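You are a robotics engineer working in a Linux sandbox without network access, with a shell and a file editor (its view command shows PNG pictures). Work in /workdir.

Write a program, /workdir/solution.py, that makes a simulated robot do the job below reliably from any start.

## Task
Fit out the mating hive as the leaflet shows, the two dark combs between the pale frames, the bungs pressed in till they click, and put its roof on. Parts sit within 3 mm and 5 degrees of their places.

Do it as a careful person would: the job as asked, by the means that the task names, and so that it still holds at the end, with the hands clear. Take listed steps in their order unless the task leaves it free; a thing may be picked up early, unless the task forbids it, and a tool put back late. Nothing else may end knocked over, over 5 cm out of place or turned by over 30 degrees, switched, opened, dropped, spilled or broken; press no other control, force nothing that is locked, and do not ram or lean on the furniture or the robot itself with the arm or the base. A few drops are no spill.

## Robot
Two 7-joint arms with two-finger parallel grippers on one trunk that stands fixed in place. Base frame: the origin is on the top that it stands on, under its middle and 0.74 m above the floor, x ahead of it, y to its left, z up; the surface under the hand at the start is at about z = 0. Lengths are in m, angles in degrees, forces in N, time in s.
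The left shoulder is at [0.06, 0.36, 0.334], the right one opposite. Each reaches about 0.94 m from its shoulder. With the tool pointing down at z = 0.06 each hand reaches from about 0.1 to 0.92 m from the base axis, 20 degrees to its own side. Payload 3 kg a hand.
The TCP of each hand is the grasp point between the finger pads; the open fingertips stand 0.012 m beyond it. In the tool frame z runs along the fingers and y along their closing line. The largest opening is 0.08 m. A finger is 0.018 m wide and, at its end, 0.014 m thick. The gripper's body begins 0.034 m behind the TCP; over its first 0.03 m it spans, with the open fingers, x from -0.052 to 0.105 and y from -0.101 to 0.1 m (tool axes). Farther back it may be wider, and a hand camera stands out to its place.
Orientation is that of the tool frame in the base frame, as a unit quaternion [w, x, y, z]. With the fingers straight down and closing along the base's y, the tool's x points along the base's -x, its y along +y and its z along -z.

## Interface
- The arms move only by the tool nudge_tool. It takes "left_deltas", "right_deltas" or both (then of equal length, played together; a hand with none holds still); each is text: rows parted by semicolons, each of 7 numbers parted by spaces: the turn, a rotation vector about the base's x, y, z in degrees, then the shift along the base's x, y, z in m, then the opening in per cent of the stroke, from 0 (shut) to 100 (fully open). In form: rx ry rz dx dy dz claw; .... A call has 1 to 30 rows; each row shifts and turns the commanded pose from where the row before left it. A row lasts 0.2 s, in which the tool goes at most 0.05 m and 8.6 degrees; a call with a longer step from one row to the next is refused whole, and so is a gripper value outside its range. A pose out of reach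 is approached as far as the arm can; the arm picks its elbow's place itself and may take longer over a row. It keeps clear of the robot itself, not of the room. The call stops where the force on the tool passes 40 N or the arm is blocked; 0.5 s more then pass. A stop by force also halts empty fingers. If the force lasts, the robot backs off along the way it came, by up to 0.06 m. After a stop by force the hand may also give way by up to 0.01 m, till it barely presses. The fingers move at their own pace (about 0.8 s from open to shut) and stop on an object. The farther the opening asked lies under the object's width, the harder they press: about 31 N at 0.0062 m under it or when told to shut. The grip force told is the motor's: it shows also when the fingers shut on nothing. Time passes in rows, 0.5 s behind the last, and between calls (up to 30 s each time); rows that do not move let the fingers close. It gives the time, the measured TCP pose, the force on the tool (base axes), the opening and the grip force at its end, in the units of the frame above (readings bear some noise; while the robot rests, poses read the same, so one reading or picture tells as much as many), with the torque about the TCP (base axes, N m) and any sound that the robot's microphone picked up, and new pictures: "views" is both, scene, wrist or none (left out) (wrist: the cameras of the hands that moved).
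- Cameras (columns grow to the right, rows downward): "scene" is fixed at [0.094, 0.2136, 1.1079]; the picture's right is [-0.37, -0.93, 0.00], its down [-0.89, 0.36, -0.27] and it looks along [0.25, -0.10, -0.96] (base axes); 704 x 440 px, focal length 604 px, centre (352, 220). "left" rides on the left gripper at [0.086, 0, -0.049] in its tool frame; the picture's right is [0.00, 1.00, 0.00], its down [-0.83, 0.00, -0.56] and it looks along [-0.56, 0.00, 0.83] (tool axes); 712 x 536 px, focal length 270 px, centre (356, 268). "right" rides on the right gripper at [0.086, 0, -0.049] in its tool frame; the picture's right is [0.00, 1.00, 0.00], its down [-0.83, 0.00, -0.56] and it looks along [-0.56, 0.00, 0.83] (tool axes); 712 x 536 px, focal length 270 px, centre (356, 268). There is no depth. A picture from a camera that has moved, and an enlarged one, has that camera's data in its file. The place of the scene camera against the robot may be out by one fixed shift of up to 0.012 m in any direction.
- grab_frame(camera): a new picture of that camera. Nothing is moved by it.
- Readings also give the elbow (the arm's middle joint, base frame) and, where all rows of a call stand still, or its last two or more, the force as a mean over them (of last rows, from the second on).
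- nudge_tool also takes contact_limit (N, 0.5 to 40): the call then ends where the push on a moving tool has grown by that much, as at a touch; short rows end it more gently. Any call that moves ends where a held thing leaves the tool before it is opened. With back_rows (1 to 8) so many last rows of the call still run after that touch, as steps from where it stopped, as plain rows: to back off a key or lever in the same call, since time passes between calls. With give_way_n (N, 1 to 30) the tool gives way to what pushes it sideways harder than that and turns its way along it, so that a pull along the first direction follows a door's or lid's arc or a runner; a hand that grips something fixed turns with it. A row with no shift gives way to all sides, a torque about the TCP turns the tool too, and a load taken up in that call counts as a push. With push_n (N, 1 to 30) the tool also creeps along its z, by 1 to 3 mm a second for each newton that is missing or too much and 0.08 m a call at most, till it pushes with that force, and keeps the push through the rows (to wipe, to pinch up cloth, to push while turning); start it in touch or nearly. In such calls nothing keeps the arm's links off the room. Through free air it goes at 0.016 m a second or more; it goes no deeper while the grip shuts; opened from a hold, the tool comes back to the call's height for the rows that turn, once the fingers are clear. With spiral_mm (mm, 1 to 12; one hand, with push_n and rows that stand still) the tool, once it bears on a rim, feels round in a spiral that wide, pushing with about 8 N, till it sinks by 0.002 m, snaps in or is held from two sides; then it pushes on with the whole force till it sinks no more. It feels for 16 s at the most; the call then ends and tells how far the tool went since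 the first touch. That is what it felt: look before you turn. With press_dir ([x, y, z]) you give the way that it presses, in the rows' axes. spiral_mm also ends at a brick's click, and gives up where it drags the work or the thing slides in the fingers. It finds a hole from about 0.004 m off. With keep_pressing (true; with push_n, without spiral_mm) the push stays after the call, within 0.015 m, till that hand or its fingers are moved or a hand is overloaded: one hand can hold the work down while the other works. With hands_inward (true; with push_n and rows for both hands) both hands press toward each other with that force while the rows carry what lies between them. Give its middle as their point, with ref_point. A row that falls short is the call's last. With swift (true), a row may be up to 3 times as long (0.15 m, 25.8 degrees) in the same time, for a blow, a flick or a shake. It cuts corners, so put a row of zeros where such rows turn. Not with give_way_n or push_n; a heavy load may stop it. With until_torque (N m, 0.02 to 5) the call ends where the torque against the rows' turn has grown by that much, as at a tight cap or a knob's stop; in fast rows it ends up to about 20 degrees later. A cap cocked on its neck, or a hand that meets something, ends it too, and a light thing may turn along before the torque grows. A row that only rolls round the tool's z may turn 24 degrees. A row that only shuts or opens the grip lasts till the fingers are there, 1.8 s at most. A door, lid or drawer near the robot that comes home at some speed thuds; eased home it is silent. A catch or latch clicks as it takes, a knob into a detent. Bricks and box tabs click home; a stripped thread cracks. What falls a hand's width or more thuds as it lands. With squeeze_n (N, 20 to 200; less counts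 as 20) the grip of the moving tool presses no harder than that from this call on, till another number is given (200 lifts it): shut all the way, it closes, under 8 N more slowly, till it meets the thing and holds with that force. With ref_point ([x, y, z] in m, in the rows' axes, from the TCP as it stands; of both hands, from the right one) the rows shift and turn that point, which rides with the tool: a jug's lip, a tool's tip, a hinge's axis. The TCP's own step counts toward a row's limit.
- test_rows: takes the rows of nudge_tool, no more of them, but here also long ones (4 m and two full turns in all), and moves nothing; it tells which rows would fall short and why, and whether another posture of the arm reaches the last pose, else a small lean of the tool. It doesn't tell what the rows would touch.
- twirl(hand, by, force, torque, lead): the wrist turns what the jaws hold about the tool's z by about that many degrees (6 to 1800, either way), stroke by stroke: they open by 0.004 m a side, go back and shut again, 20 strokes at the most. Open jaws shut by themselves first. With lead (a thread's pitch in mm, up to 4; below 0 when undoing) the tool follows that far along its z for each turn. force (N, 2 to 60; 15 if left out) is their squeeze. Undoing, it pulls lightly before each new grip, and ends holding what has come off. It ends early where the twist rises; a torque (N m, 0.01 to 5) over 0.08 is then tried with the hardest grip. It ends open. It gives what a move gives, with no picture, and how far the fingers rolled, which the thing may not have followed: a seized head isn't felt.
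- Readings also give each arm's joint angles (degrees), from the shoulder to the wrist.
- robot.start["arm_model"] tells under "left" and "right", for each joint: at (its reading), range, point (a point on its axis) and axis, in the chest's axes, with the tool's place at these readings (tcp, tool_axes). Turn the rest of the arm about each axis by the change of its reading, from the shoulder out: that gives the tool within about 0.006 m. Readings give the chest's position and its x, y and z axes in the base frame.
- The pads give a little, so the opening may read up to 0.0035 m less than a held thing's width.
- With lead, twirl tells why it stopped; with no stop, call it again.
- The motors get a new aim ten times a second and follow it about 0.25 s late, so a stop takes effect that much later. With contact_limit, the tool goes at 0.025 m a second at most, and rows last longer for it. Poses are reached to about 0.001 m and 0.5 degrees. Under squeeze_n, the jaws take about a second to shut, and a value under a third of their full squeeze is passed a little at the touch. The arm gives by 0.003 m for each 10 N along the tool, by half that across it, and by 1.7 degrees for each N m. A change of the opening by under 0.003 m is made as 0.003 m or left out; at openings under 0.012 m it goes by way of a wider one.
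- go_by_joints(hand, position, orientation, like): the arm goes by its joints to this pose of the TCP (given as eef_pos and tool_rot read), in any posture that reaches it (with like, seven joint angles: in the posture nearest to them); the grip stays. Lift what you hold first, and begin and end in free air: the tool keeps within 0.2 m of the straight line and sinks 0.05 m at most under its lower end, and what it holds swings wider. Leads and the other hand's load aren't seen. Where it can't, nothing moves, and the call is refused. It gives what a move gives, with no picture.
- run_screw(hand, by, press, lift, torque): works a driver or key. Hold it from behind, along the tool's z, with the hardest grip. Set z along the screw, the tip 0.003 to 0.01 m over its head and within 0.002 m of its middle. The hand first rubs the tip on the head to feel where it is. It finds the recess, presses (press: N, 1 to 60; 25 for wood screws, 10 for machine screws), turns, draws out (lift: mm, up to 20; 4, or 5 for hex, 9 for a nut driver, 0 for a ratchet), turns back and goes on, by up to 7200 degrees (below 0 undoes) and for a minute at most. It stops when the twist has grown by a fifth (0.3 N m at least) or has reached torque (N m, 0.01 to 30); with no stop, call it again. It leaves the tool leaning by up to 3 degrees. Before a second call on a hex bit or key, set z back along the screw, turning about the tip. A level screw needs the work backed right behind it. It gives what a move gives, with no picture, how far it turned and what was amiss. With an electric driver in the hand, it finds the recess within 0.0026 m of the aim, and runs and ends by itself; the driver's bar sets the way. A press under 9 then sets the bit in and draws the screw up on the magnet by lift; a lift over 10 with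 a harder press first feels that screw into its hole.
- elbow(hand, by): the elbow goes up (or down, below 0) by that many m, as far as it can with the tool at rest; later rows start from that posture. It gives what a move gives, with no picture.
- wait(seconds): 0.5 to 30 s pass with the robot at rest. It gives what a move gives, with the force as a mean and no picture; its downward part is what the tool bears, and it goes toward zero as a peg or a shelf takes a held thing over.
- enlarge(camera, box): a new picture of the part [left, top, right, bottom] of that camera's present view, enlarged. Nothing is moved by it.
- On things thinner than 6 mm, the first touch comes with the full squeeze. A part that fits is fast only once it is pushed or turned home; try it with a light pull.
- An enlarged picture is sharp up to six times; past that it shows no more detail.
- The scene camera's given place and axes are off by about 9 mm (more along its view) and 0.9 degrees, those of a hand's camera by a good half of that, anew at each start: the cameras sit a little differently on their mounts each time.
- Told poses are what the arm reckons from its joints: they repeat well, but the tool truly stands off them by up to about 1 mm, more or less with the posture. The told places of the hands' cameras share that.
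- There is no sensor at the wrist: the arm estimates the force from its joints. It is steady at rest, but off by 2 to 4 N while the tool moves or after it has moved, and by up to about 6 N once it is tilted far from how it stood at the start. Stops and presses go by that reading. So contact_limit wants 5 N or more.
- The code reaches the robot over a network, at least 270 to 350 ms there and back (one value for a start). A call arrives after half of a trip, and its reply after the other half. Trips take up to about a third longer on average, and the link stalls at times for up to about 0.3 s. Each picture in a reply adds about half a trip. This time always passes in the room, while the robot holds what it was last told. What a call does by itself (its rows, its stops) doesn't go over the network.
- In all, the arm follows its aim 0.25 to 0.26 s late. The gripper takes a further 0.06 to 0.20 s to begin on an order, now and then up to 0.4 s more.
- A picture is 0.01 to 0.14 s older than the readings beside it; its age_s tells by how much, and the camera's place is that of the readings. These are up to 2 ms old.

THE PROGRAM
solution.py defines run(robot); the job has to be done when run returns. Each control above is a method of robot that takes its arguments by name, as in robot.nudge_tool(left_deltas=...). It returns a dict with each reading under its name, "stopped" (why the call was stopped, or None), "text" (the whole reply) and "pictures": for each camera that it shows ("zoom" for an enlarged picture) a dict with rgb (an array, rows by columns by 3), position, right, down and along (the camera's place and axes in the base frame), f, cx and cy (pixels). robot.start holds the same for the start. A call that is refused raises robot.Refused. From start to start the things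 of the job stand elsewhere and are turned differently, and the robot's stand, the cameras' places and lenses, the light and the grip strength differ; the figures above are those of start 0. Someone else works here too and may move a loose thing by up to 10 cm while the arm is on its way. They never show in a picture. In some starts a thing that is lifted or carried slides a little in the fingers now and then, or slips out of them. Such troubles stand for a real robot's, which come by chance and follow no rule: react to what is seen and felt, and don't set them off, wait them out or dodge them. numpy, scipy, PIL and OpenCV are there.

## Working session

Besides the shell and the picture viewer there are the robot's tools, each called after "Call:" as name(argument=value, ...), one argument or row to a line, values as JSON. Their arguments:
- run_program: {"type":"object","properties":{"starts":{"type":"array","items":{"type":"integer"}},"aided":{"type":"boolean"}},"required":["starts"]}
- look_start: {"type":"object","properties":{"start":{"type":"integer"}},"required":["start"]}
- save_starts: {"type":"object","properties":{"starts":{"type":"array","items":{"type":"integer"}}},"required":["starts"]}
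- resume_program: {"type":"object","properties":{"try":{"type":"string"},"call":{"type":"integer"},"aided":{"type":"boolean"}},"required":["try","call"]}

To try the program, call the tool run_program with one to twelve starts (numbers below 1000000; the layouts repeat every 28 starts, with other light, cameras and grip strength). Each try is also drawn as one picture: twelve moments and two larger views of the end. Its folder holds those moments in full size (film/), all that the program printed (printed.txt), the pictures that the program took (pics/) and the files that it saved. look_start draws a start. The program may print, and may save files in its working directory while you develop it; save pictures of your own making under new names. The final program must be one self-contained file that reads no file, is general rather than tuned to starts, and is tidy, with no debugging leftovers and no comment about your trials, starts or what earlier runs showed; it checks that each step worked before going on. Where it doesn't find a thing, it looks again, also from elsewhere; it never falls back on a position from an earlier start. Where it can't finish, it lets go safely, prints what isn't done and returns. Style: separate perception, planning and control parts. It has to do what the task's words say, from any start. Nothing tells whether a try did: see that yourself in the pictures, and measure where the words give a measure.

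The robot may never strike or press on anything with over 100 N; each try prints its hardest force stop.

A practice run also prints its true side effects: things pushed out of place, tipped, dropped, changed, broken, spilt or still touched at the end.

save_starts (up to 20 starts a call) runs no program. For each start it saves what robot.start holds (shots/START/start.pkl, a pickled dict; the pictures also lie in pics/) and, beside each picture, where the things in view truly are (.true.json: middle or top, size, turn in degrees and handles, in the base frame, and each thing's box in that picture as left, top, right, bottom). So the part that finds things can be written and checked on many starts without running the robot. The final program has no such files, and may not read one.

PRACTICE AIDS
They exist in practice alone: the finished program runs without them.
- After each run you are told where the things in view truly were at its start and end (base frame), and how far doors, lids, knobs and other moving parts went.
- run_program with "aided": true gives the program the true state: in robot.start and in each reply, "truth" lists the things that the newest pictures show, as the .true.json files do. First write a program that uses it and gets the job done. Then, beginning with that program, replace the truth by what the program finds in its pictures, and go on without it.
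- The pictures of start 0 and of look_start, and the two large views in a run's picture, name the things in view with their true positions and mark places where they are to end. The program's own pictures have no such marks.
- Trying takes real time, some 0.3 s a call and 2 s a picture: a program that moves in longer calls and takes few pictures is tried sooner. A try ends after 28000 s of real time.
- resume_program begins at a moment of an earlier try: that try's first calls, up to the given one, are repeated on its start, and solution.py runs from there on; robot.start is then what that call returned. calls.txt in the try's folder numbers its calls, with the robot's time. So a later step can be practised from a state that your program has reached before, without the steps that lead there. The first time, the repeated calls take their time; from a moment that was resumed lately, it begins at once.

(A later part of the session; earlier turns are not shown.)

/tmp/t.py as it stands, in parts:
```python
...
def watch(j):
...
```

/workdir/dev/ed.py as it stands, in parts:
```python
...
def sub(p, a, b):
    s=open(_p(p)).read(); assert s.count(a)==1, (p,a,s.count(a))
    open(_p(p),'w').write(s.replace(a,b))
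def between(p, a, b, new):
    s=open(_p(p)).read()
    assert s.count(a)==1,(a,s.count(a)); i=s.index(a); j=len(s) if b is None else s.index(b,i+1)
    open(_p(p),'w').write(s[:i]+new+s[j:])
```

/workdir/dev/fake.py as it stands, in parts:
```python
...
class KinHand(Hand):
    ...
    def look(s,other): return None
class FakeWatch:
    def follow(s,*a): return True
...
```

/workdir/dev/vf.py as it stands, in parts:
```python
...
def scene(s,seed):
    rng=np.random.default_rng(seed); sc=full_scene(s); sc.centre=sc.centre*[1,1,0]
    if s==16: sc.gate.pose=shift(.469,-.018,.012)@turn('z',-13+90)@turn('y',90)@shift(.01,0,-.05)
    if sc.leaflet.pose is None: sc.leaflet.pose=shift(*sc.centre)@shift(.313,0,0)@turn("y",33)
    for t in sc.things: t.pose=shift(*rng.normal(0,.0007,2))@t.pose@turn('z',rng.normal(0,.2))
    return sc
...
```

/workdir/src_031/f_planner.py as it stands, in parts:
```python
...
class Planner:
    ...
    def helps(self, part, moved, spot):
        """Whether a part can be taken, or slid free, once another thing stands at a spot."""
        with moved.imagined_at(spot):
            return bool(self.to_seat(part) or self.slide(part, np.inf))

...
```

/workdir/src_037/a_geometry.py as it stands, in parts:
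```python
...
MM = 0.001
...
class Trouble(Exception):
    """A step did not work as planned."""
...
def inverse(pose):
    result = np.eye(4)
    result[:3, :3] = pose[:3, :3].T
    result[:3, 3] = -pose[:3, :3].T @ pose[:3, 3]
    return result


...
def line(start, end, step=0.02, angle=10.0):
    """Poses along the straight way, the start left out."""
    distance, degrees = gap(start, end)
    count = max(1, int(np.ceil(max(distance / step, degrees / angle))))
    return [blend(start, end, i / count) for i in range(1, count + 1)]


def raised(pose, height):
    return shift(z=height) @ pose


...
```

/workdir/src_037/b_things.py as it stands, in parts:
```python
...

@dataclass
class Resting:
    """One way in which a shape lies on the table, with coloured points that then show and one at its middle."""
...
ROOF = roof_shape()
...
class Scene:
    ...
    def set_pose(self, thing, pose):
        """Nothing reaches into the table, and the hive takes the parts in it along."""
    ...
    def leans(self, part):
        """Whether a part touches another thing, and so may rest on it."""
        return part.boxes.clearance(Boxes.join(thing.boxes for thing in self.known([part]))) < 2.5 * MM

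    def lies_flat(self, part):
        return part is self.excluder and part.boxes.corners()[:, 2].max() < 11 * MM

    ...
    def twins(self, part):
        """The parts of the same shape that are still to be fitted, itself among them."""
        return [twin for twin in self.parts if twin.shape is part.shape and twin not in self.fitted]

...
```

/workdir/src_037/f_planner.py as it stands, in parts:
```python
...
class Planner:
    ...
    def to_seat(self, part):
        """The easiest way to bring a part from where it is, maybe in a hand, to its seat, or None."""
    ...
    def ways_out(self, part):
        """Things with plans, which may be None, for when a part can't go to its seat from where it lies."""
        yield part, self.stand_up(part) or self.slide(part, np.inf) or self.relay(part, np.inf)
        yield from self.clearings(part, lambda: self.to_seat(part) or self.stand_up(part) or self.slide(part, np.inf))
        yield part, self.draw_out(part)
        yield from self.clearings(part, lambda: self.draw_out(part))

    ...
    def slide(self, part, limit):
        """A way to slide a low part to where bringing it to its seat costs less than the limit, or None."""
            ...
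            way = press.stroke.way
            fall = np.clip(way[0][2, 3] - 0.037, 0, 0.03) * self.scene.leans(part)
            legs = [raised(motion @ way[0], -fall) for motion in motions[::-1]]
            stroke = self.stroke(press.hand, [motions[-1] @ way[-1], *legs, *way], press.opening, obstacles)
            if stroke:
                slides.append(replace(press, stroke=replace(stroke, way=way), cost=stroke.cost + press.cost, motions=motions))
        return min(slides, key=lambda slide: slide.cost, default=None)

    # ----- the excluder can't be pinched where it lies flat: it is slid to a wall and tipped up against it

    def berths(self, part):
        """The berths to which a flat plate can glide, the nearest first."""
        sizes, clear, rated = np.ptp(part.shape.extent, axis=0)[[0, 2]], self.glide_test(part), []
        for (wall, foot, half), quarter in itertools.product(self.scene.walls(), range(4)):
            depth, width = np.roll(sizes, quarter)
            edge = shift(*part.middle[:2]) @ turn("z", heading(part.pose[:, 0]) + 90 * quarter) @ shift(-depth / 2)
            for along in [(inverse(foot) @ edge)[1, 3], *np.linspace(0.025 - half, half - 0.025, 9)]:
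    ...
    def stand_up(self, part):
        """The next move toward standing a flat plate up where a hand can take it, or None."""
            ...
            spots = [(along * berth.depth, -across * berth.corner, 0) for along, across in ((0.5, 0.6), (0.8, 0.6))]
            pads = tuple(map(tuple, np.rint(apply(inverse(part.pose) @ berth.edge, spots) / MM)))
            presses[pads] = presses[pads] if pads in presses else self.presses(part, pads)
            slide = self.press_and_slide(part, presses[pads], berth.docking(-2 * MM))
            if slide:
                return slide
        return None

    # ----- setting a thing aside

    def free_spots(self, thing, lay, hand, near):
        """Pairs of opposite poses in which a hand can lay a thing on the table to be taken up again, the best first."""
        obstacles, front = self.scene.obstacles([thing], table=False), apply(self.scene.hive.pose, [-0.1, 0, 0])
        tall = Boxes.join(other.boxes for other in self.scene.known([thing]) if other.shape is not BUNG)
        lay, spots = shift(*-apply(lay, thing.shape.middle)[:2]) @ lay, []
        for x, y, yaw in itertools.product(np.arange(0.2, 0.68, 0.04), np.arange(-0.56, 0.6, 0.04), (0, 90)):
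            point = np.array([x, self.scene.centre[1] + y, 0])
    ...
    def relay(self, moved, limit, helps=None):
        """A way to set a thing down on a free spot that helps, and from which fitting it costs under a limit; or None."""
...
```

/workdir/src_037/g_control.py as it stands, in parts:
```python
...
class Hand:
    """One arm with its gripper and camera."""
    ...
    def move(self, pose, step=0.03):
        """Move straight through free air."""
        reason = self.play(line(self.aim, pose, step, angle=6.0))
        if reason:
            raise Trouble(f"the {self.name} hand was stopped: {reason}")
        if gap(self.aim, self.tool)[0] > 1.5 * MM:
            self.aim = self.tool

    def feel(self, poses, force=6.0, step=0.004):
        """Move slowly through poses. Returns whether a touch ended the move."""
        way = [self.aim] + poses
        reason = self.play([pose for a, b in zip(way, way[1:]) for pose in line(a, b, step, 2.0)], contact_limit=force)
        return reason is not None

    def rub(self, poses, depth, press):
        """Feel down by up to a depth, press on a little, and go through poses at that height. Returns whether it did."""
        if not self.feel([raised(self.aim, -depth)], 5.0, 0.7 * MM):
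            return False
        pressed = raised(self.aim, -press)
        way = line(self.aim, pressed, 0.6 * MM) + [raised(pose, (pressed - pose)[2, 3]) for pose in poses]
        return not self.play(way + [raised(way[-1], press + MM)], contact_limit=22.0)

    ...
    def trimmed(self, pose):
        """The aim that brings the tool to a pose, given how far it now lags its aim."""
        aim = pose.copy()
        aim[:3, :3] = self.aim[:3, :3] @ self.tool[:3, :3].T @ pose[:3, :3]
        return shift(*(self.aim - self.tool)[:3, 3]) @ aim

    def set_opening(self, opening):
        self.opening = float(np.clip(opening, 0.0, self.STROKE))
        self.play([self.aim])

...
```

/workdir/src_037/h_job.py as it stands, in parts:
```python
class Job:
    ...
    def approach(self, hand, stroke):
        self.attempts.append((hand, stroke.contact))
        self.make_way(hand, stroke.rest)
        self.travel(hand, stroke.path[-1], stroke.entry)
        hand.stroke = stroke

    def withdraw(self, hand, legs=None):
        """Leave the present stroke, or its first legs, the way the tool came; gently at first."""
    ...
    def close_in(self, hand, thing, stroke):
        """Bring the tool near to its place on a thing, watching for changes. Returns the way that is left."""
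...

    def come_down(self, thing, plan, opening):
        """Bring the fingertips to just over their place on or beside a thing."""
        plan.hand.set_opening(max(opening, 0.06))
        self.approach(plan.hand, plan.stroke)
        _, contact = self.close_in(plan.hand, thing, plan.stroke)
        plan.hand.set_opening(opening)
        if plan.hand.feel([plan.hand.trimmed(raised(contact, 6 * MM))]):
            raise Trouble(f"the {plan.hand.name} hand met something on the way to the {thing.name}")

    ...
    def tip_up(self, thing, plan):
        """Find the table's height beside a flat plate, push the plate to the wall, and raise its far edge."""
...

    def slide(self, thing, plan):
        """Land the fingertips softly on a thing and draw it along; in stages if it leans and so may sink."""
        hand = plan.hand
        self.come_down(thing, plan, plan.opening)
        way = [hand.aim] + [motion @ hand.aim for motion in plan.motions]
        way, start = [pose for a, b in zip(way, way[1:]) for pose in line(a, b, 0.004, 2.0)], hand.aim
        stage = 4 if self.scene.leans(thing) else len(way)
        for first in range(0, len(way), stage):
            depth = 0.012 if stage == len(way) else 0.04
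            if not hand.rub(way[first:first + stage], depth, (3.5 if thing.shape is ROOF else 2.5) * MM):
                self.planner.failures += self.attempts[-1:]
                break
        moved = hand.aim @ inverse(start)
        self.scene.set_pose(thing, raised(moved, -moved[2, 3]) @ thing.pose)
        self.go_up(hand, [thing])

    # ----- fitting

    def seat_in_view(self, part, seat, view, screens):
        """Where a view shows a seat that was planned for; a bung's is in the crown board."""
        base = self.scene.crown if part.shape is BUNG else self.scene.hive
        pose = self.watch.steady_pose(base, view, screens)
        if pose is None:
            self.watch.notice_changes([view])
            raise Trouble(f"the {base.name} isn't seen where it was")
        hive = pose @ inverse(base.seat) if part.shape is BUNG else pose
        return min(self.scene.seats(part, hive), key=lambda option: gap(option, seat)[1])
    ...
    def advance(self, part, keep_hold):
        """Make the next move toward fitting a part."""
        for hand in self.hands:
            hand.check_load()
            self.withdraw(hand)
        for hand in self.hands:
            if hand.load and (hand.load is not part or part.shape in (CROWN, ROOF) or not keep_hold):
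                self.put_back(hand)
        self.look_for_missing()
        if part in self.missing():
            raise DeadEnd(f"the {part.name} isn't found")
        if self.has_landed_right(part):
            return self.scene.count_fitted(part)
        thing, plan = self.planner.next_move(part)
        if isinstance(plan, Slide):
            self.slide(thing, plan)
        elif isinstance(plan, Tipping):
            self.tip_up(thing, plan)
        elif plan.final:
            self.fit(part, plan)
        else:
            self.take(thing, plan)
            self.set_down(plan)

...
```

```bash
cd /workdir; sed -n 326,514p src/f_planner.py; sed -n 328,502p src/b_things.py
```

```text
                      and self.leg_gaps(hand, via, via, obstacles, pits).min() > 0.015]
            path = shortest_path(np.array(nodes), passable)
            if path:
                return [nodes[index] for index in path[1:]]
        return None

    def route(self, hand, goal):
        """Postures by which an arm gets to a goal; a load goes round the open hive where it can."""
        ends = hand.arm.tool(np.array([hand.joints, goal]))
        pits = [pit for pit in (self.scene.pits(hand.load) if hand.load else [])
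                if pit.distance(hand.load_middles(ends)).min() > 0]
        route = pits and self.route_round(hand, goal, pits) or self.route_round(hand, goal, [])
        if not route:
            raise OutOfReach(f"the {hand.name} arm has no clear way")
        return route

    # ----- taking and setting down

    def lifts(self, way, least_rise):
        """A way led on to the height for carrying or, with a penalty, less high: the robot may be in its own way."""
        rises = max(self.CARRY_HEIGHT - way[-1][2, 3], least_rise), least_rise
        return [(penalty, way + [raised(way[-1], rise)]) for penalty, rise in zip((0, 2), rises)]

    def ways_to_seat(self, part, grasp, seat):
        """Ways with penalties. A part that may sink comes in along the hive, lined up with it; the gate before it."""
        drop, hive = release_height(part, grasp), self.scene.hive.pose
        way = [raised(seat @ grasp.tool, height) for height in (drop, part.stops[0] * MM)]
        runs = np.array([-1, 1]) * (HIVE.extent[1][1] + part.shape.extent[1][1] + 0.035) - part.seat[1, 3]
        legs = [(3 * (abs(run) - 0.08), (0, run, 0)) for run in runs] * part.may_sink
        if part.standoff:
            way.append(shift(*0.01 * Z - part.standoff * MM * hive[:3, 0]) @ way[-1])
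            legs += [(penalty + 0.7, leg + 0.035 * Z) for penalty, leg in legs] + [(0.7, (-0.04, 0, 0.05))]
            above, level = self.lifts(way, 0.01)[:1], [(0, way)]
        else:
            above = level = self.lifts(way, max(HIVE_RIM + 20 - part.seat[2, 3] / MM - part.stops[0], 20) * MM)
        return ([(penalty + 2.5 * part.may_sink, way) for penalty, way in above]
                + [(penalty + extra, way + [shift(*hive[:3, :3] @ leg) @ way[-1]])
                   for penalty, way in level for extra, leg in legs])

    def easiest(self, hand, ways, opening, obstacles):
        """The easiest stroke on any of some ways with penalties, or None."""
        best = None
        for penalty, way in sorted(ways, key=lambda entry: entry[0]):
            stroke = None if best and best.cost < penalty + 3 else self.stroke(hand, way, opening, obstacles)
            if stroke and (best is None or stroke.cost + penalty < best.cost):
                best = replace(stroke, cost=stroke.cost + penalty)
        return best

    def pick(self, hand, thing, grasp):
        """The stroke to a grasp: the fingers come from above or, under an overhang, along themselves."""
        contact, own = thing.pose @ grasp.tool, thing.shape.screens.at(thing.pose)
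        shut, obstacles = finger_boxes((grasp.hold.width + 2) * MM).at(contact), self.scene.obstacles([thing])
        if shut.clearance(Boxes.join([own, obstacles])) < 0 or PALM.at(contact).clearance(thing.boxes) < 3 * MM:
            return None
        for back in (unit(Z - contact[2, 1] * contact[:3, 1]), -contact[:3, 2]):
            way = [contact, shift(*0.045 * back) @ contact]
            if hand_boxes(grasp.opening).along(line(*way, step=0.009)).clearance(own) > 0:
                return self.easiest(hand, self.lifts(way, 0.075), grasp.opening, obstacles)
        return None

    def way_off(self, hand):
        """The stroke that takes a new load away: the way back, or up or aslant where that would brush it along a thing."""
        way, obstacles = hand.stroke.way, self.scene.obstacles(table=False)
        rise, starts = (way[-1] - way[0])[2, 3], [raised(way[0], 0.02)]
        starts += [shift(*0.018 * turn("z", angle)[:3, 0]) @ starts[0] for angle in range(0, 360, 45)]

        def room(option):
            poses = [pose for a, b in zip(option, option[1:]) for pose in line(a, b, step=0.01)]
            return hand.body.along(poses[:9]).clearance(obstacles, 0.014) + 3 * MM * (option is way)

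        options = [way] + [[way[0], start, raised(start, rise - 0.02)] for start in starts]
        return replace(hand.stroke, way=max(options, key=room))

    def openers(self, thing, final=True):
        """Transfers that so far have only a hand and a grasp."""
        ground = Scene.TABLE if thing.shape.is_at_rest(thing.pose) else self.scene.solids([thing])
        return [Transfer(hand, grasp, grasp.cost + blindness(thing, grasp, hand), final)
                for grasp in grasps(thing.holds, thing.pose, ground) for hand in self.hands]

    def with_picks(self, thing, plans):
        """Those of some transfers whose hands can take the thing, the easiest first."""
        strokes = [(plan, self.pick(plan.hand, thing, plan.grasp)) for plan in plans]
        return sorted((replace(plan, pick=stroke, cost=plan.cost + stroke.cost) for plan, stroke in strokes if stroke),
                      key=lambda plan: plan.cost)

    def with_place(self, thing, plan, targets):
        """A transfer led on to the easiest of some targets, or None."""
        obstacles, options = self.scene.obstacles([thing]), []
        for target in targets:
            contact = target @ plan.grasp.tool
            lack = max(MM - finger_boxes(plan.grasp.opening).at(contact).corners()[:, 2].min(), 0)
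            if contact[2, 2] < (-0.6 if plan.final else 0.1) and lack < 0.012:
                target, contact = raised(target, lack), raised(contact, lack)
                ways = self.ways_to_seat(thing, plan.grasp, target) if plan.final else self.lifts([contact], 0.1)
                load = thing.shape.boxes.at(inverse(plan.grasp.tool))
                ways = [(penalty, way) for penalty, way in ways if load.at(way[-1]).clearance(obstacles) > 5 * MM
                        and (len(way) < 4 or load.along(line(*way[-2:])).clearance(obstacles) > 5 * MM)]
                place = self.easiest(plan.hand, ways, (plan.grasp.hold.width + 1) * MM, obstacles)
                options += [replace(plan, place=place, target=target, cost=plan.cost + place.cost)] if place else []
        return min(options, key=lambda option: option.cost, default=None)

    def complete(self, thing, plans, targets):
        """The best of some transfers, given easiest first, that can go on to one of the targets, or None."""
        best = None
        for plan in plans:
            if best and plan.cost + 1 > best.cost:
                break
            best = min(filter(None, (best, self.with_place(thing, plan, targets))), key=lambda p: p.cost, default=None)
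        return best

    def to_seat(self, part):
        """The easiest way to bring a part from where it is, maybe in a hand, to its seat, or None."""
        held = [Transfer(hand, hand.grasp, 0.0) for hand in self.hands if hand.load is part]
        plans = held or self.openers(part)
        fitting = [plan for plan in plans if plan.grasp.hold.fits and (part.seat @ plan.grasp.tool)[2, 2] < -0.6]
        direct = self.complete(part, fitting if held else self.with_picks(part, fitting), self.scene.seats(part))
        if direct or part.upright:
            return direct
        plans = self.with_hand_overs(part, plans, (2 if held else 8) * MM)
        for plan in (plans if held else self.with_picks(part, plans))[:6]:
            meeting = self.meeting(part, plan.hand, plan.grasp, plan.meeting.grasp)
            if meeting:
                return replace(plan, meeting=meeting)
        return None

    # ----- a part that lies on its side, as the gate does, is lifted by one hand and taken over by the other

    def takers(self, part):
        """The easiest transfers by which each hand can seat a part that it has been given."""
        if part not in self.endings:
            seats, self.endings[part] = self.scene.seats(part), []
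            fitting = [grasp for grasp in grasps(part.holds, seats[0]) if grasp.hold.fits and grasp.cost < 3.8]
            for hand in self.hands:
                plans = [Transfer(hand, grasp, grasp.cost + blindness(part, grasp, hand)) for grasp in fitting]
                ends = filter(None, (self.with_place(part, plan, seats[:1]) for plan in plans))
                for end, seat in itertools.product(sorted(ends, key=lambda end: end.cost)[:48 // len(seats)], seats):
                    grasp = replace(end.grasp, tool=inverse(seat) @ seats[0] @ end.grasp.tool)
                    self.endings[part].append(replace(end, grasp=grasp, target=seat))
        return self.endings[part]

    def with_hand_overs(self, part, plans, least_gap):
        """Those of some transfers that leave room for the other hand to take the part and go on to the seat."""
        takers = [(end, hand_boxes(end.grasp.opening).at(end.grasp.tool)) for end in self.takers(part)]
        results = []
        for plan in plans:
            giver = hand_boxes(plan.grasp.opening).at(plan.grasp.tool)
            rooms = [(giver.clearance(taker), end) for end, taker in takers if end.hand is not plan.hand]
            options = [(0.5 * end.cost + 3 * np.exp(-room / 0.008), end) for room, end in rooms if room > least_gap]
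            if options:
                cost, end = min(options, key=lambda option: option[0])
                results.append(replace(plan, place=end.place, target=end.target, cost=plan.cost + cost,
                                       meeting=Meeting(end.hand, end.grasp)))
        return results

    def meeting_poses(self, part, given, taken, side):
        """Poses of a part in free air, with penalties, in which each hand comes from its own side."""
        pits, places = Boxes.join(self.scene.pits(part)), []
        for x, y in itertools.product((0.36, 0.43, 0.5, 0.57), np.arange(-0.28, 0.3, 0.07)):
            room = max(pits.distance(np.array([[x, y, 0.32]]))[0], 0)
            places.append((3 * np.exp(-room / 0.03) + 4 * np.hypot(x - 0.45, y), shift(x, y, 0.32)))
        across, up = unit(given.tool[:3, 2] - taken.tool[:3, 2]), -given.tool[:3, 2] - taken.tool[:3, 2]
        opposed = np.linalg.norm(up) < 0.7
        up = unit(np.cross(across, taken.tool[:3, 1]) if opposed else up)
        local = inverse(shift(*part.shape.middle) @ from_axes(across, up))
        turns = itertools.product(range(0, 360, 45) if opposed else (0, 30, -30), (0, 15, -15), (0, -30, 30))
        turns = [turn("z", swing + 90 - 90 * side) @ turn("x", lean) @ turn("y", roll) for roll, lean, swing in turns]
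        places = sorted(places, key=lambda entry: entry[0])[:4] + [(3, shift(0.45, 0, 0.32))]
        return [(penalty, place @ spin @ local) for penalty, place in places for spin in turns]

    def meeting(self, part, giver, given, taken):
        """Where and how the two hands meet."""
        taker, obstacles, best, least = self.other(giver), self.scene.obstacles([part]), None, np.inf
        for penalty, pose in self.meeting_poses(part, given, taken, taker.side):
            if least < penalty + 3:
                break
            give, take = pose @ given.tool, pose @ taken.tool
            held = giver.arm.easy_postures(give, 1)
            arrive = len(held) and self.stroke(taker, [take, take @ shift(z=-0.08)], taken.opening, obstacles, held[0])
            leave = arrive and self.stroke(giver, [give, give @ shift(z=-0.08)], given.opening, obstacles, arrive.path[0])
            if leave and penalty + arrive.cost + leave.cost < least:
                best, least = Meeting(taker, taken, arrive, leave), penalty + arrive.cost + leave.cost
        return best

    # ----- making room

    def next_move(self, part):
        """The thing to move next for fitting a part, and the way: straight to the seat if that is easy enough."""
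        self.endings = {}
        direct = self.to_seat(part)

    @property
    def may_sink(self):
        """Whether it can fall to the bottom of the hive, where no hand can get at it."""
        return self.shape in (GATE, EXCLUDER, FEEDER, COMB, FOUNDATION)

    def lose(self):
        """Note that it isn't seen where it was. The hive keeps its place until it is seen elsewhere."""
        if self.pose is not None:
            self.lost_at, self.pose = self.middle, self.pose if self.shape is HIVE else None

    @contextmanager
    def imagined_at(self, pose):
        present, self.pose = self.pose, pose
        try:
            yield
        finally:
            self.pose = present


def seat_at(x, y, z):
    return shift(x * MM, y * MM, z * MM)


def gate():
    holds = [Hold((-14, 0, 89), Y, 18, 7.5, 22, fits=True, tilts=(0, -5, -10, -15), flips=(1,))]
    holds += [Hold((0, 0, z), Y, 60, 12, spare, abs(z - 50) / 30 + (20 - spare) / 8)
              for z in (50, 35, 65, 20) for spare in (20, 10)]
    holds += [Hold((0, y, z), X, 4, 5, 16, 1) for y, z in ((-20, 30), (20, 30), (0, 10))]
    return Thing("gate", GATE, holds, seat_at(-84.2, 0, 12), (66,), [rest.pose for rest in GATE.rests],
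                 [(0, 0, z) for z in (50, 70, 30)], standoff=7)


def excluder():
    holds = [Hold((x, 0, 102), Y, 6, depth, 14, (10 - depth) / 8 + abs(x) / 20, True)
             for x in (0, -20, 20, -45, 45) for depth in (10, 6)]
    holds += [Hold((x, 0, z), Y, 6, 6, 14, 1) for x, z in itertools.product((-65, 0, 65), (10, 56, 102))]
    pads = [(x, 0, z) for x, z in itertools.product((0, -40, 40), (56, 30, 82))]
    return Thing("excluder", EXCLUDER, holds, seat_at(0, GROOVE, 12), (131,), pads=pads)


def feeder():
    holds = [Hold((0, 0, 100), X, 12, depth, 20, (15 - depth) / 8, True) for depth in (15, 11)]
    holds += [Hold((x, 0, 100), Y, 63, depth, 16, 1 + abs(x) / 30 + (17 - depth) / 5)
              for x in (0, -30, 30) for depth in (17, 6)]
    holds += [Hold((x, 0, z), Y, 63, 10, 16, 3) for x, z in ((-58, 85), (58, 85), (-58, 20), (58, 20), (0, 8))]
    holds += [Hold((x, y, 100), axis, 3, 10, 16, 3)
              for x, y, axis in ((-65, 0, X), (65, 0, X), (-20, -30, Y), (-20, 30, Y), (20, -30, Y), (20, 30, Y))]
    return Thing("feeder", FEEDER, holds, seat_at(0, -79, 12), (131,), [np.eye(4)], [(0, 0, 52), (0, 0, 90)])


def frame(name, shape, notch):
    holds = [Hold((x, 0, 95), Y, 20, depth, spare, cost + abs(x) / 20, True)
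             for x in (0, -35, 35) for depth, spare, cost in ((7, 6, 0), (2, 4, 3))]
    holds += [Hold((x, 0, 95), Z, 10, 8, 14) for x in (-73.5, 73.5)]
    holds += [Hold((x, y, 95), Z, 10, 2.7, 14, 2) for x in (-40, 0, 40) for y in (-7, 7)]
    holds += [Hold((x, 0, z), Y, 14, 5, 10, 1) for x, z in ((-58, 45), (58, 45), (-58, 10), (58, 10), (0, 4))]
    lays = [shift(z=10 * MM) @ turn("x", angle) for angle in (90, -90)]
    pads = [(0, 0, 95), (-58, 0, 45), (58, 0, 45), (0, 0, 4)]
    return Thing(name, shape, holds, seat_at(0, notch, 24), (123, 28), lays, pads, 126 if shape is FOUNDATION else 0)


def crown_board():
    pads = [(0, 0, 16)] + [(x, y, 3) for x in (-45, 45) for y in (0, -85, 85)]
    return Thing("crown board", CROWN, [Hold((0, 0, 16), X, 14, 7, 24, fits=True)], seat_at(0, 0, 125), (22,),
                 [np.eye(4)], pads)


def bung(name, hole):
    holds = [Hold((0, 0, 15), turn("z", angle)[:3, 0], 34, 5.5, 16, fits=True) for angle in range(0, 180, 30)]
    holds += [Hold((0, 0, 11.5), Z, 23, 5, 16, 1)]
    return Thing(name, BUNG, holds, seat_at(0, hole, 124), (25,), [np.eye(4)], [(0, 0, 15)], slack=10)


def roof():
    holds = [Hold((0, 0, 54), X, 16, 7, 24, fits=True)] + [Hold((x, 0, 10), X, 6, 12, 20, 2) for x in (-87, 87)]
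    return Thing("roof", ROOF, holds, seat_at(0, 0, 121), (40,), [np.eye(4)], [(0, 0, 54)])


def job_parts():
    """The parts in the leaflet's order."""
    return [gate(), excluder(), feeder(), frame("first comb", COMB, NOTCHES[1]), frame("second comb", COMB, NOTCHES[2]),
            frame("first pale frame", FOUNDATION, NOTCHES[0]), frame("second pale frame", FOUNDATION, NOTCHES[3]),
            crown_board(), bung("first bung", HOLES[0]), bung("second bung", HOLES[1]), roof()]


class Scene:
    """Where the things are, as far as they have been seen."""

    TABLE = Boxes.of([(-400, 1400, -1400, 1400, -100, 0)])
    POST = Boxes.join([Boxes.of([(-100, 60, -55, 55, 0, 80), (-100, 90, -30, 30, 80, 130)]),
                       Boxes.of([(-25, 25, -22, 22, 0, 1000)]).at(shift(-0.005, 0, 0.12) @ turn("y", -10))])
    FEET = Boxes.of([(-100, 135, y - 60, y + 60, 0, 140) for y in (-360, 360)]
                    + [(-100, 90, y - 95, y + 95, 0, 50) for y in (-360, 360)])
    UNSEEN = Boxes.of([(150, 900, -800, 800, 0, 170), (620, 900, -800, 800, 0, 270)])
    WALLS = Boxes.of([(-900, 900, -1100, -880, 0, 1200), (500, 700, -1000, 1000, 0, 250)])

    def __init__(self):
        self.hive, self.rack, self.leaflet = Thing("hive", HIVE), Thing("rack", RACK), Thing("leaflet", LEAFLET)
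        self.parts = job_parts()
        self.gate, self.excluder, self.feeder, *frames, self.crown, first_bung, second_bung, self.roof = self.parts
        self.things = [self.hive, self.leaflet, self.roof, self.excluder, *frames, self.rack, self.crown, self.feeder,
                       first_bung, second_bung, self.gate]  # the plainest first, since they hide the others
        self.fitted = []
        self.centre = None  # where the hive stood at first, in the middle of the table

    def work_area(self):
        return (0.08, self.centre[1] - 0.68), (self.centre[0] + 0.47, self.centre[1] + 0.68)

    def set_pose(self, thing, pose):
        """Nothing reaches into the table, and the hive takes the parts in it along."""
        if pose is None:
            return thing.lose()
        pose = raised(thing.shape.right_way_up(pose), -min(thing.shape.screens.at(pose).corners()[:, 2].min(), 0))
        for part in self.fitted if thing is self.hive else ():
            part.pose = pose @ part.seat
        thing.pose = pose

    def known(self, without=()):
        return [thing for thing in self.things if thing.pose is not None and thing not in without]

    def obstacles(self, without=(), table=True):
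        walls = self.WALLS.at(shift(0.35, 0.2) if self.centre is None else shift(*self.centre))
        fixed = [self.POST, self.FEET, walls] + [self.TABLE] * table + [self.UNSEEN] * (self.leaflet.pose is None)
        return Boxes.join(fixed + [thing.boxes for thing in self.known(without)])

    def screens(self, without=()):
        """What can hide a thing from a camera."""
        return Boxes.join(thing.shape.bulk.at(thing.pose) for thing in self.known(without))

    def solids(self, without=()):
        """What nothing can reach into."""
        return Boxes.join([self.TABLE] + [thing.shape.screens.at(thing.pose) for thing in self.known(without)])

    def paint(self, without=()):
        """The boxes of the table and of the things whose colours are known, and their materials."""
        things = self.known([*without, self.leaflet])
        table = Boxes.of([(-70, self.centre[0] / MM + 500, -690, 690, -100, 0)]).at(shift(y=self.centre[1]))
        return (Boxes.join([table] + [thing.shape.paint[0].at(thing.pose) for thing in things]),
                ["table"] + [material for thing in things for material in thing.shape.paint[1]])

    def pits(self, load):
        """The spaces over the things into which a load must not fall."""
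        things = [self.hive] * load.may_sink + [self.rack, self.feeder] * (load is self.gate)
        spans = [(thing.pose, thing.shape.extent[1] / MM + 25) for thing in things if thing.upright]
        return [Boxes.of([(-x, x, -y, y, 0, 2000)]).at(pose) for pose, (x, y, _) in spans]

    def leans(self, part):
        """Whether a part touches another thing, and so may rest on it."""
        return part.boxes.clearance(Boxes.join(thing.boxes for thing in self.known([part]))) < 2.5 * MM

    def lies_flat(self, part):
        return part is self.excluder and part.boxes.corners()[:, 2].max() < 11 * MM

    def walls(self):
        """The plain upright sides of the heavy things: for each the thing, a frame at its foot and half its length."""
        for thing, quarter in itertools.product((self.hive, self.roof, self.rack), range(4)):
            if thing.upright and thing.pose[2, 3] < 4 * MM and (thing, quarter) != (self.hive, 2):
                out, half = np.roll(thing.shape.extent[1][:2], quarter)
                yield thing, shift(*thing.pose[:2, 3]) @ turn("z", heading(thing.pose[:, 0]) + 90 * quarter) @ shift(out), half

    def twins(self, part):
        """The parts of the same shape that are still to be fitted, itself among them."""
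        return [twin for twin in self.parts if twin.shape is part.shape and twin not in self.fitted]

    def count_fitted(self, part):
        part.pose = self.hive.pose @ part.seat
        self.fitted.append(part)

    def seats(self, part, hive=None):
        """The poses, all alike by its symmetry, in which a part sits in the hive."""
        seat = (self.hive.pose if hive is None else hive) @ part.seat
        return [seat @ turn("z", angle) for angle in range(0, 360, 360 // part.shape.symmetry)]
```

```bash
cd /workdir; cat dev/ed.py; cat > /tmp/e1.py <<'E'
from ed import *
between('f_planner', '@dataclass\nclass Berth:', '@dataclass\nclass Transfer:', '')
between('f_planner', "    # ----- the excluder can't be pinched where it lies flat", "    # ----- setting a thing aside", '')
sub('f_planner', "yield part, self.stand_up(part) or self.slide(part, np.inf) or self.relay(part, np.inf)", "yield part, self.slide(part, np.inf) or self.relay(part, np.inf)")
sub('f_planner', "self.to_seat(part) or self.stand_up(part) or self.slide(part, np.inf))", "self.to_seat(part) or self.slide(part, np.inf))")
between('b_things', "    def lies_flat(self, part):", "    def twins(self, part):", '')
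between('h_job', "    def come_down(self, thing, plan, opening):", "    # ----- fitting", '''    def slide(self, thing, plan):
        """Land the fingertips softly on a thing and draw it along; in stages if it leans and so may sink."""
        hand = plan.hand
        hand.set_opening(max(plan.opening, 0.06))
        self.approach(hand, plan.stroke)
        _, contact = self.close_in(hand, thing, plan.stroke)
        hand.set_opening(plan.opening)
        if hand.feel([hand.trimmed(raised(contact, 6 * MM))]):
            raise Trouble(f"the {hand.name} hand met something on the way to the {thing.name}")
        way = [hand.aim] + [motion @ hand.aim for motion in plan.motions]
        way, start = [pose for a, b in zip(way, way[1:]) for pose in line(a, b, 0.004, 2.0)], hand.aim
        stage = 4 if self.scene.leans(thing) else len(way)
        for first in range(0, len(way), stage):
            depth = 0.012 if stage == len(way) else 0.04
            if not hand.rub(way[first:first + stage], depth, (3.5 if thing.shape is ROOF else 2.5) * MM):
                self.planner.failures += self.attempts[-1:]
                break
        moved = hand.aim @ inverse(start)
        self.scene.set_pose(thing, raised(moved, -moved[2, 3]) @ thing.pose)
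        hand.move(raised(hand.aim, 0.02), step=0.008)
        hand.move(raised(hand.aim, 0.05))
        self.withdraw(hand)
        hand.set_opening(Hand.STROKE)
        self.watch.follow(thing, self.look(hand))

''')
sub('h_job', """        elif isinstance(plan, Tipping):
            self.tip_up(thing, plan)
""", "")
E
dev/py /tmp/e1.py; grep -n "Berth\|Tipping\|stand_up\|lies_flat\|walls()" src/*.py dev/fake.py dev/hook.py dev/case.py; cat src/a_geometry.py
```

```text
def _p(p): return f'/workdir/src/{p}.py'
def sub(p, a, b):
    s=open(_p(p)).read(); assert s.count(a)==1, (p,a,s.count(a))
    open(_p(p),'w').write(s.replace(a,b))
def between(p, a, b, new):
    s=open(_p(p)).read()
    assert s.count(a)==1,(a,s.count(a)); i=s.index(a); j=len(s) if b is None else s.index(b,i+1)
    open(_p(p),'w').write(s[:i]+new+s[j:])
dev/hook.py:88:    elif isinstance(p, Tipping): LOG(f"PLAN tip {thing.name} {p.hand.name} at {p.berth.wall.name} depth {p.berth.depth:.3f} cost {p.cost:.1f} {t:.1f}s")
"""Fit out the mating hive in the leaflet's order.

The file has five parts: geometry, the things of the job, perception, planning and control.
Poses are 4 x 4 matrices in the base frame; lengths are in m and angles in degrees.
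"""
import heapq
import itertools
from contextlib import contextmanager
from dataclasses import dataclass, field, replace
from functools import cached_property, lru_cache

import cv2
import numpy as np
from scipy.optimize import least_squares
from scipy.spatial import KDTree
from scipy.spatial.transform import Rotation

MM = 0.001
HANDS = ("left", "right")
X, Y, Z = np.eye(3)


class Trouble(Exception):
    """A step did not work as planned."""


class OutOfReach(Trouble):
    """An arm can't get where it was to go."""


class Slip(Trouble):
    """A thing has slipped out of a hand."""


class DeadEnd(Trouble):
    """There is no way on from the scene as it has been seen."""


# =====================================================================================
# Geometry
# =====================================================================================

def shift(x=0.0, y=0.0, z=0.0):
    pose = np.eye(4)
    pose[:3, 3] = x, y, z
    return pose


def turn(axis, degrees):
    pose = np.eye(4)
    pose[:3, :3] = Rotation.from_euler(axis, degrees, degrees=True).as_matrix()
    return pose


def about(axis, angles):
    """Rotation matrices about y or z for an array of angles in rad."""
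    cos, sin, matrices = np.cos(angles), np.sin(angles), np.zeros(np.shape(angles) + (3, 3))
    i, j, k = (2, 0, 1) if axis == "y" else (0, 1, 2)
    matrices[..., i, i], matrices[..., j, j], matrices[..., k, k] = cos, cos, 1
    matrices[..., j, i], matrices[..., i, j] = sin, -sin
    return matrices


def from_twist(twist):
    """The pose of a shift (m) and a rotation vector (rad)."""
    pose = shift(*twist[:3])
    pose[:3, :3] = Rotation.from_rotvec(twist[3:]).as_matrix()
    return pose


def from_axes(y, z):
    """The turn that has these y and z axes."""
    pose = np.eye(4)
    pose[:3, :3] = np.stack([np.cross(y, z), y, z], axis=1)
    return pose


def inverse(pose):
    result = np.eye(4)
    result[:3, :3] = pose[:3, :3].T
    result[:3, 3] = -pose[:3, :3].T @ pose[:3, 3]
    return result


def apply(pose, points):
    return np.asarray(points, float) @ pose[:3, :3].T + pose[:3, 3]


def unit(vectors):
    return vectors / np.maximum(np.linalg.norm(vectors, axis=-1, keepdims=True), 1e-12)


def rotation_between(start, end):
    """The rotation vector (degrees, base axes) that turns one pose into another."""
    return Rotation.from_matrix(end[:3, :3] @ start[:3, :3].T).as_rotvec(degrees=True)


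def gap(start, end):
    """Distance and angle between two poses."""
    return np.linalg.norm(end[:3, 3] - start[:3, 3]), np.linalg.norm(rotation_between(start, end))


def close(one, two, distance, degrees):
    return bool(np.all(np.array(gap(one, two)) < (distance, degrees)))


def blend(start, end, share):
    pose = from_twist(np.r_[0, 0, 0, np.radians(rotation_between(start, end)) * share]) @ start
    pose[:3, 3] = start[:3, 3] + share * (end[:3, 3] - start[:3, 3])
    return pose


def line(start, end, step=0.02, angle=10.0):
    """Poses along the straight way, the start left out."""
    distance, degrees = gap(start, end)
    count = max(1, int(np.ceil(max(distance / step, degrees / angle))))
    return [blend(start, end, i / count) for i in range(1, count + 1)]


def raised(pose, height):
    return shift(z=height) @ pose


def shift_between(start, end):
    return shift(*(end - start)[:3, 3])


def heading(vector):
    return np.degrees(np.arctan2(vector[1], vector[0]))


def wrap(degrees):
    return (degrees + 180.0) % 360.0 - 180.0


class Boxes:
    """A set of oriented boxes."""

    def __init__(self, centres, axes, halves):
        self.centres, self.axes, self.halves = centres, axes, halves

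    @classmethod
    def of(cls, spans):
        """From rows of x0, x1, y0, y1, z0, z1 in mm."""
        spans = np.sort(np.array(spans, float).reshape(-1, 3, 2), axis=2) * MM
        return cls(spans.mean(2), np.tile(np.eye(3), (len(spans), 1, 1)), np.ptp(spans, axis=2) / 2)

    @classmethod
    def join(cls, sets):
        sets = [cls.of([])] + list(sets)
        return cls(*(np.concatenate([getattr(s, name) for s in sets]) for name in ("centres", "axes", "halves")))

    def at(self, pose):
        return Boxes(apply(pose, self.centres), pose[:3, :3] @ self.axes, self.halves)

    def along(self, poses):
        """A copy at each of several poses."""
        poses = np.asarray(poses)
        centres = self.centres @ poses[:, :3, :3].transpose(0, 2, 1) + poses[:, None, :3, 3]
        axes = poses[:, None, :3, :3] @ self.axes
        return Boxes(centres.reshape(-1, 3), axes.reshape(-1, 3, 3), np.tile(self.halves, (len(poses), 1)))

    def corners(self):
        signs = np.array(list(itertools.product((-1, 1), repeat=3)))
        offsets = np.einsum("bij,bsj->bsi", self.axes, self.halves[:, None] * signs)
        return (self.centres[:, None] + offsets).reshape(-1, 3)

    def local(self, points):
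        return ((points - self.centres[:, None]) @ self.axes).transpose(1, 0, 2)

    def distance(self, points):
        """Signed distance from each point to the nearest box."""
        excess = np.abs(self.local(points)) - self.halves
        distances = np.linalg.norm(np.maximum(excess, 0), axis=2) + np.minimum(excess.max(2), 0)
        return distances.min(1, initial=np.inf)

    def hide(self, eye, points):
        """Which points lie behind a box as seen from the eye."""
        origin = self.local(eye[None])
        ray = self.local(points) - origin
        ray[np.abs(ray) < 1e-9] = 1e-9
        one, two = (-self.halves - origin) / ray, (self.halves - origin) / ray
        enter, leave = np.minimum(one, two).max(2), np.maximum(one, two).min(2)
        return ((enter < leave) & (enter > 0) & (enter < 1)).any(1)

    def cast(self, eye, rays):
        """How far unit rays go from the eye before they meet a box, and that box's index or -1."""
        ranges, indices = np.full(len(rays), np.inf), np.full(len(rays), -1)
        for index, (centre, axes, half) in enumerate(zip(self.centres, self.axes, self.halves)):
            toward = centre - eye
            spare = toward @ toward - half @ half
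            near = np.nonzero(rays @ toward > (np.sqrt(spare) if spare > 0 else -np.inf))[0]
            one, two = ((toward @ axes + sign * half) / (rays[near] @ axes + 1e-12) for sign in (-1, 1))
            enter, leave = np.minimum(one, two).max(1), np.maximum(one, two).min(1)
            first = (enter < leave) & (enter > 0) & (enter < ranges[near])
            ranges[near[first]], indices[near[first]] = enter[first], index
        return ranges, indices

    def grown(self, margin):
        return Boxes(self.centres, self.axes, self.halves + margin)

    def clearance(self, other, enough=0.03):
        """The gap to another set by separating axes; negative where they overlap."""
        offsets = other.centres[None] - self.centres[:, None]
        reach = [np.einsum("bij,bj->bi", np.abs(s.axes), s.halves) for s in (self, other)]
        mine, theirs = np.nonzero((np.abs(offsets) - reach[0][:, None] - reach[1][None]).max(2) < enough)
        if not len(mine):
            return enough
        a, b = self.axes[mine].transpose(0, 2, 1), other.axes[theirs].transpose(0, 2, 1)
        crossed = np.cross(a[:, :, None], b[:, None]).reshape(-1, 9, 3)
        crossed = np.where(np.linalg.norm(crossed, axis=2, keepdims=True) < 1e-6, a[:, :1], crossed)
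        axes = unit(np.concatenate([a, b, crossed], axis=1))
        apart = np.abs(axes @ offsets[mine, theirs][..., None])
        apart -= np.abs(axes @ self.axes[mine]) @ self.halves[mine][..., None]
        apart -= np.abs(axes @ other.axes[theirs]) @ other.halves[theirs][..., None]
        return min(enough, apart.max(axis=(1, 2)).min())
```

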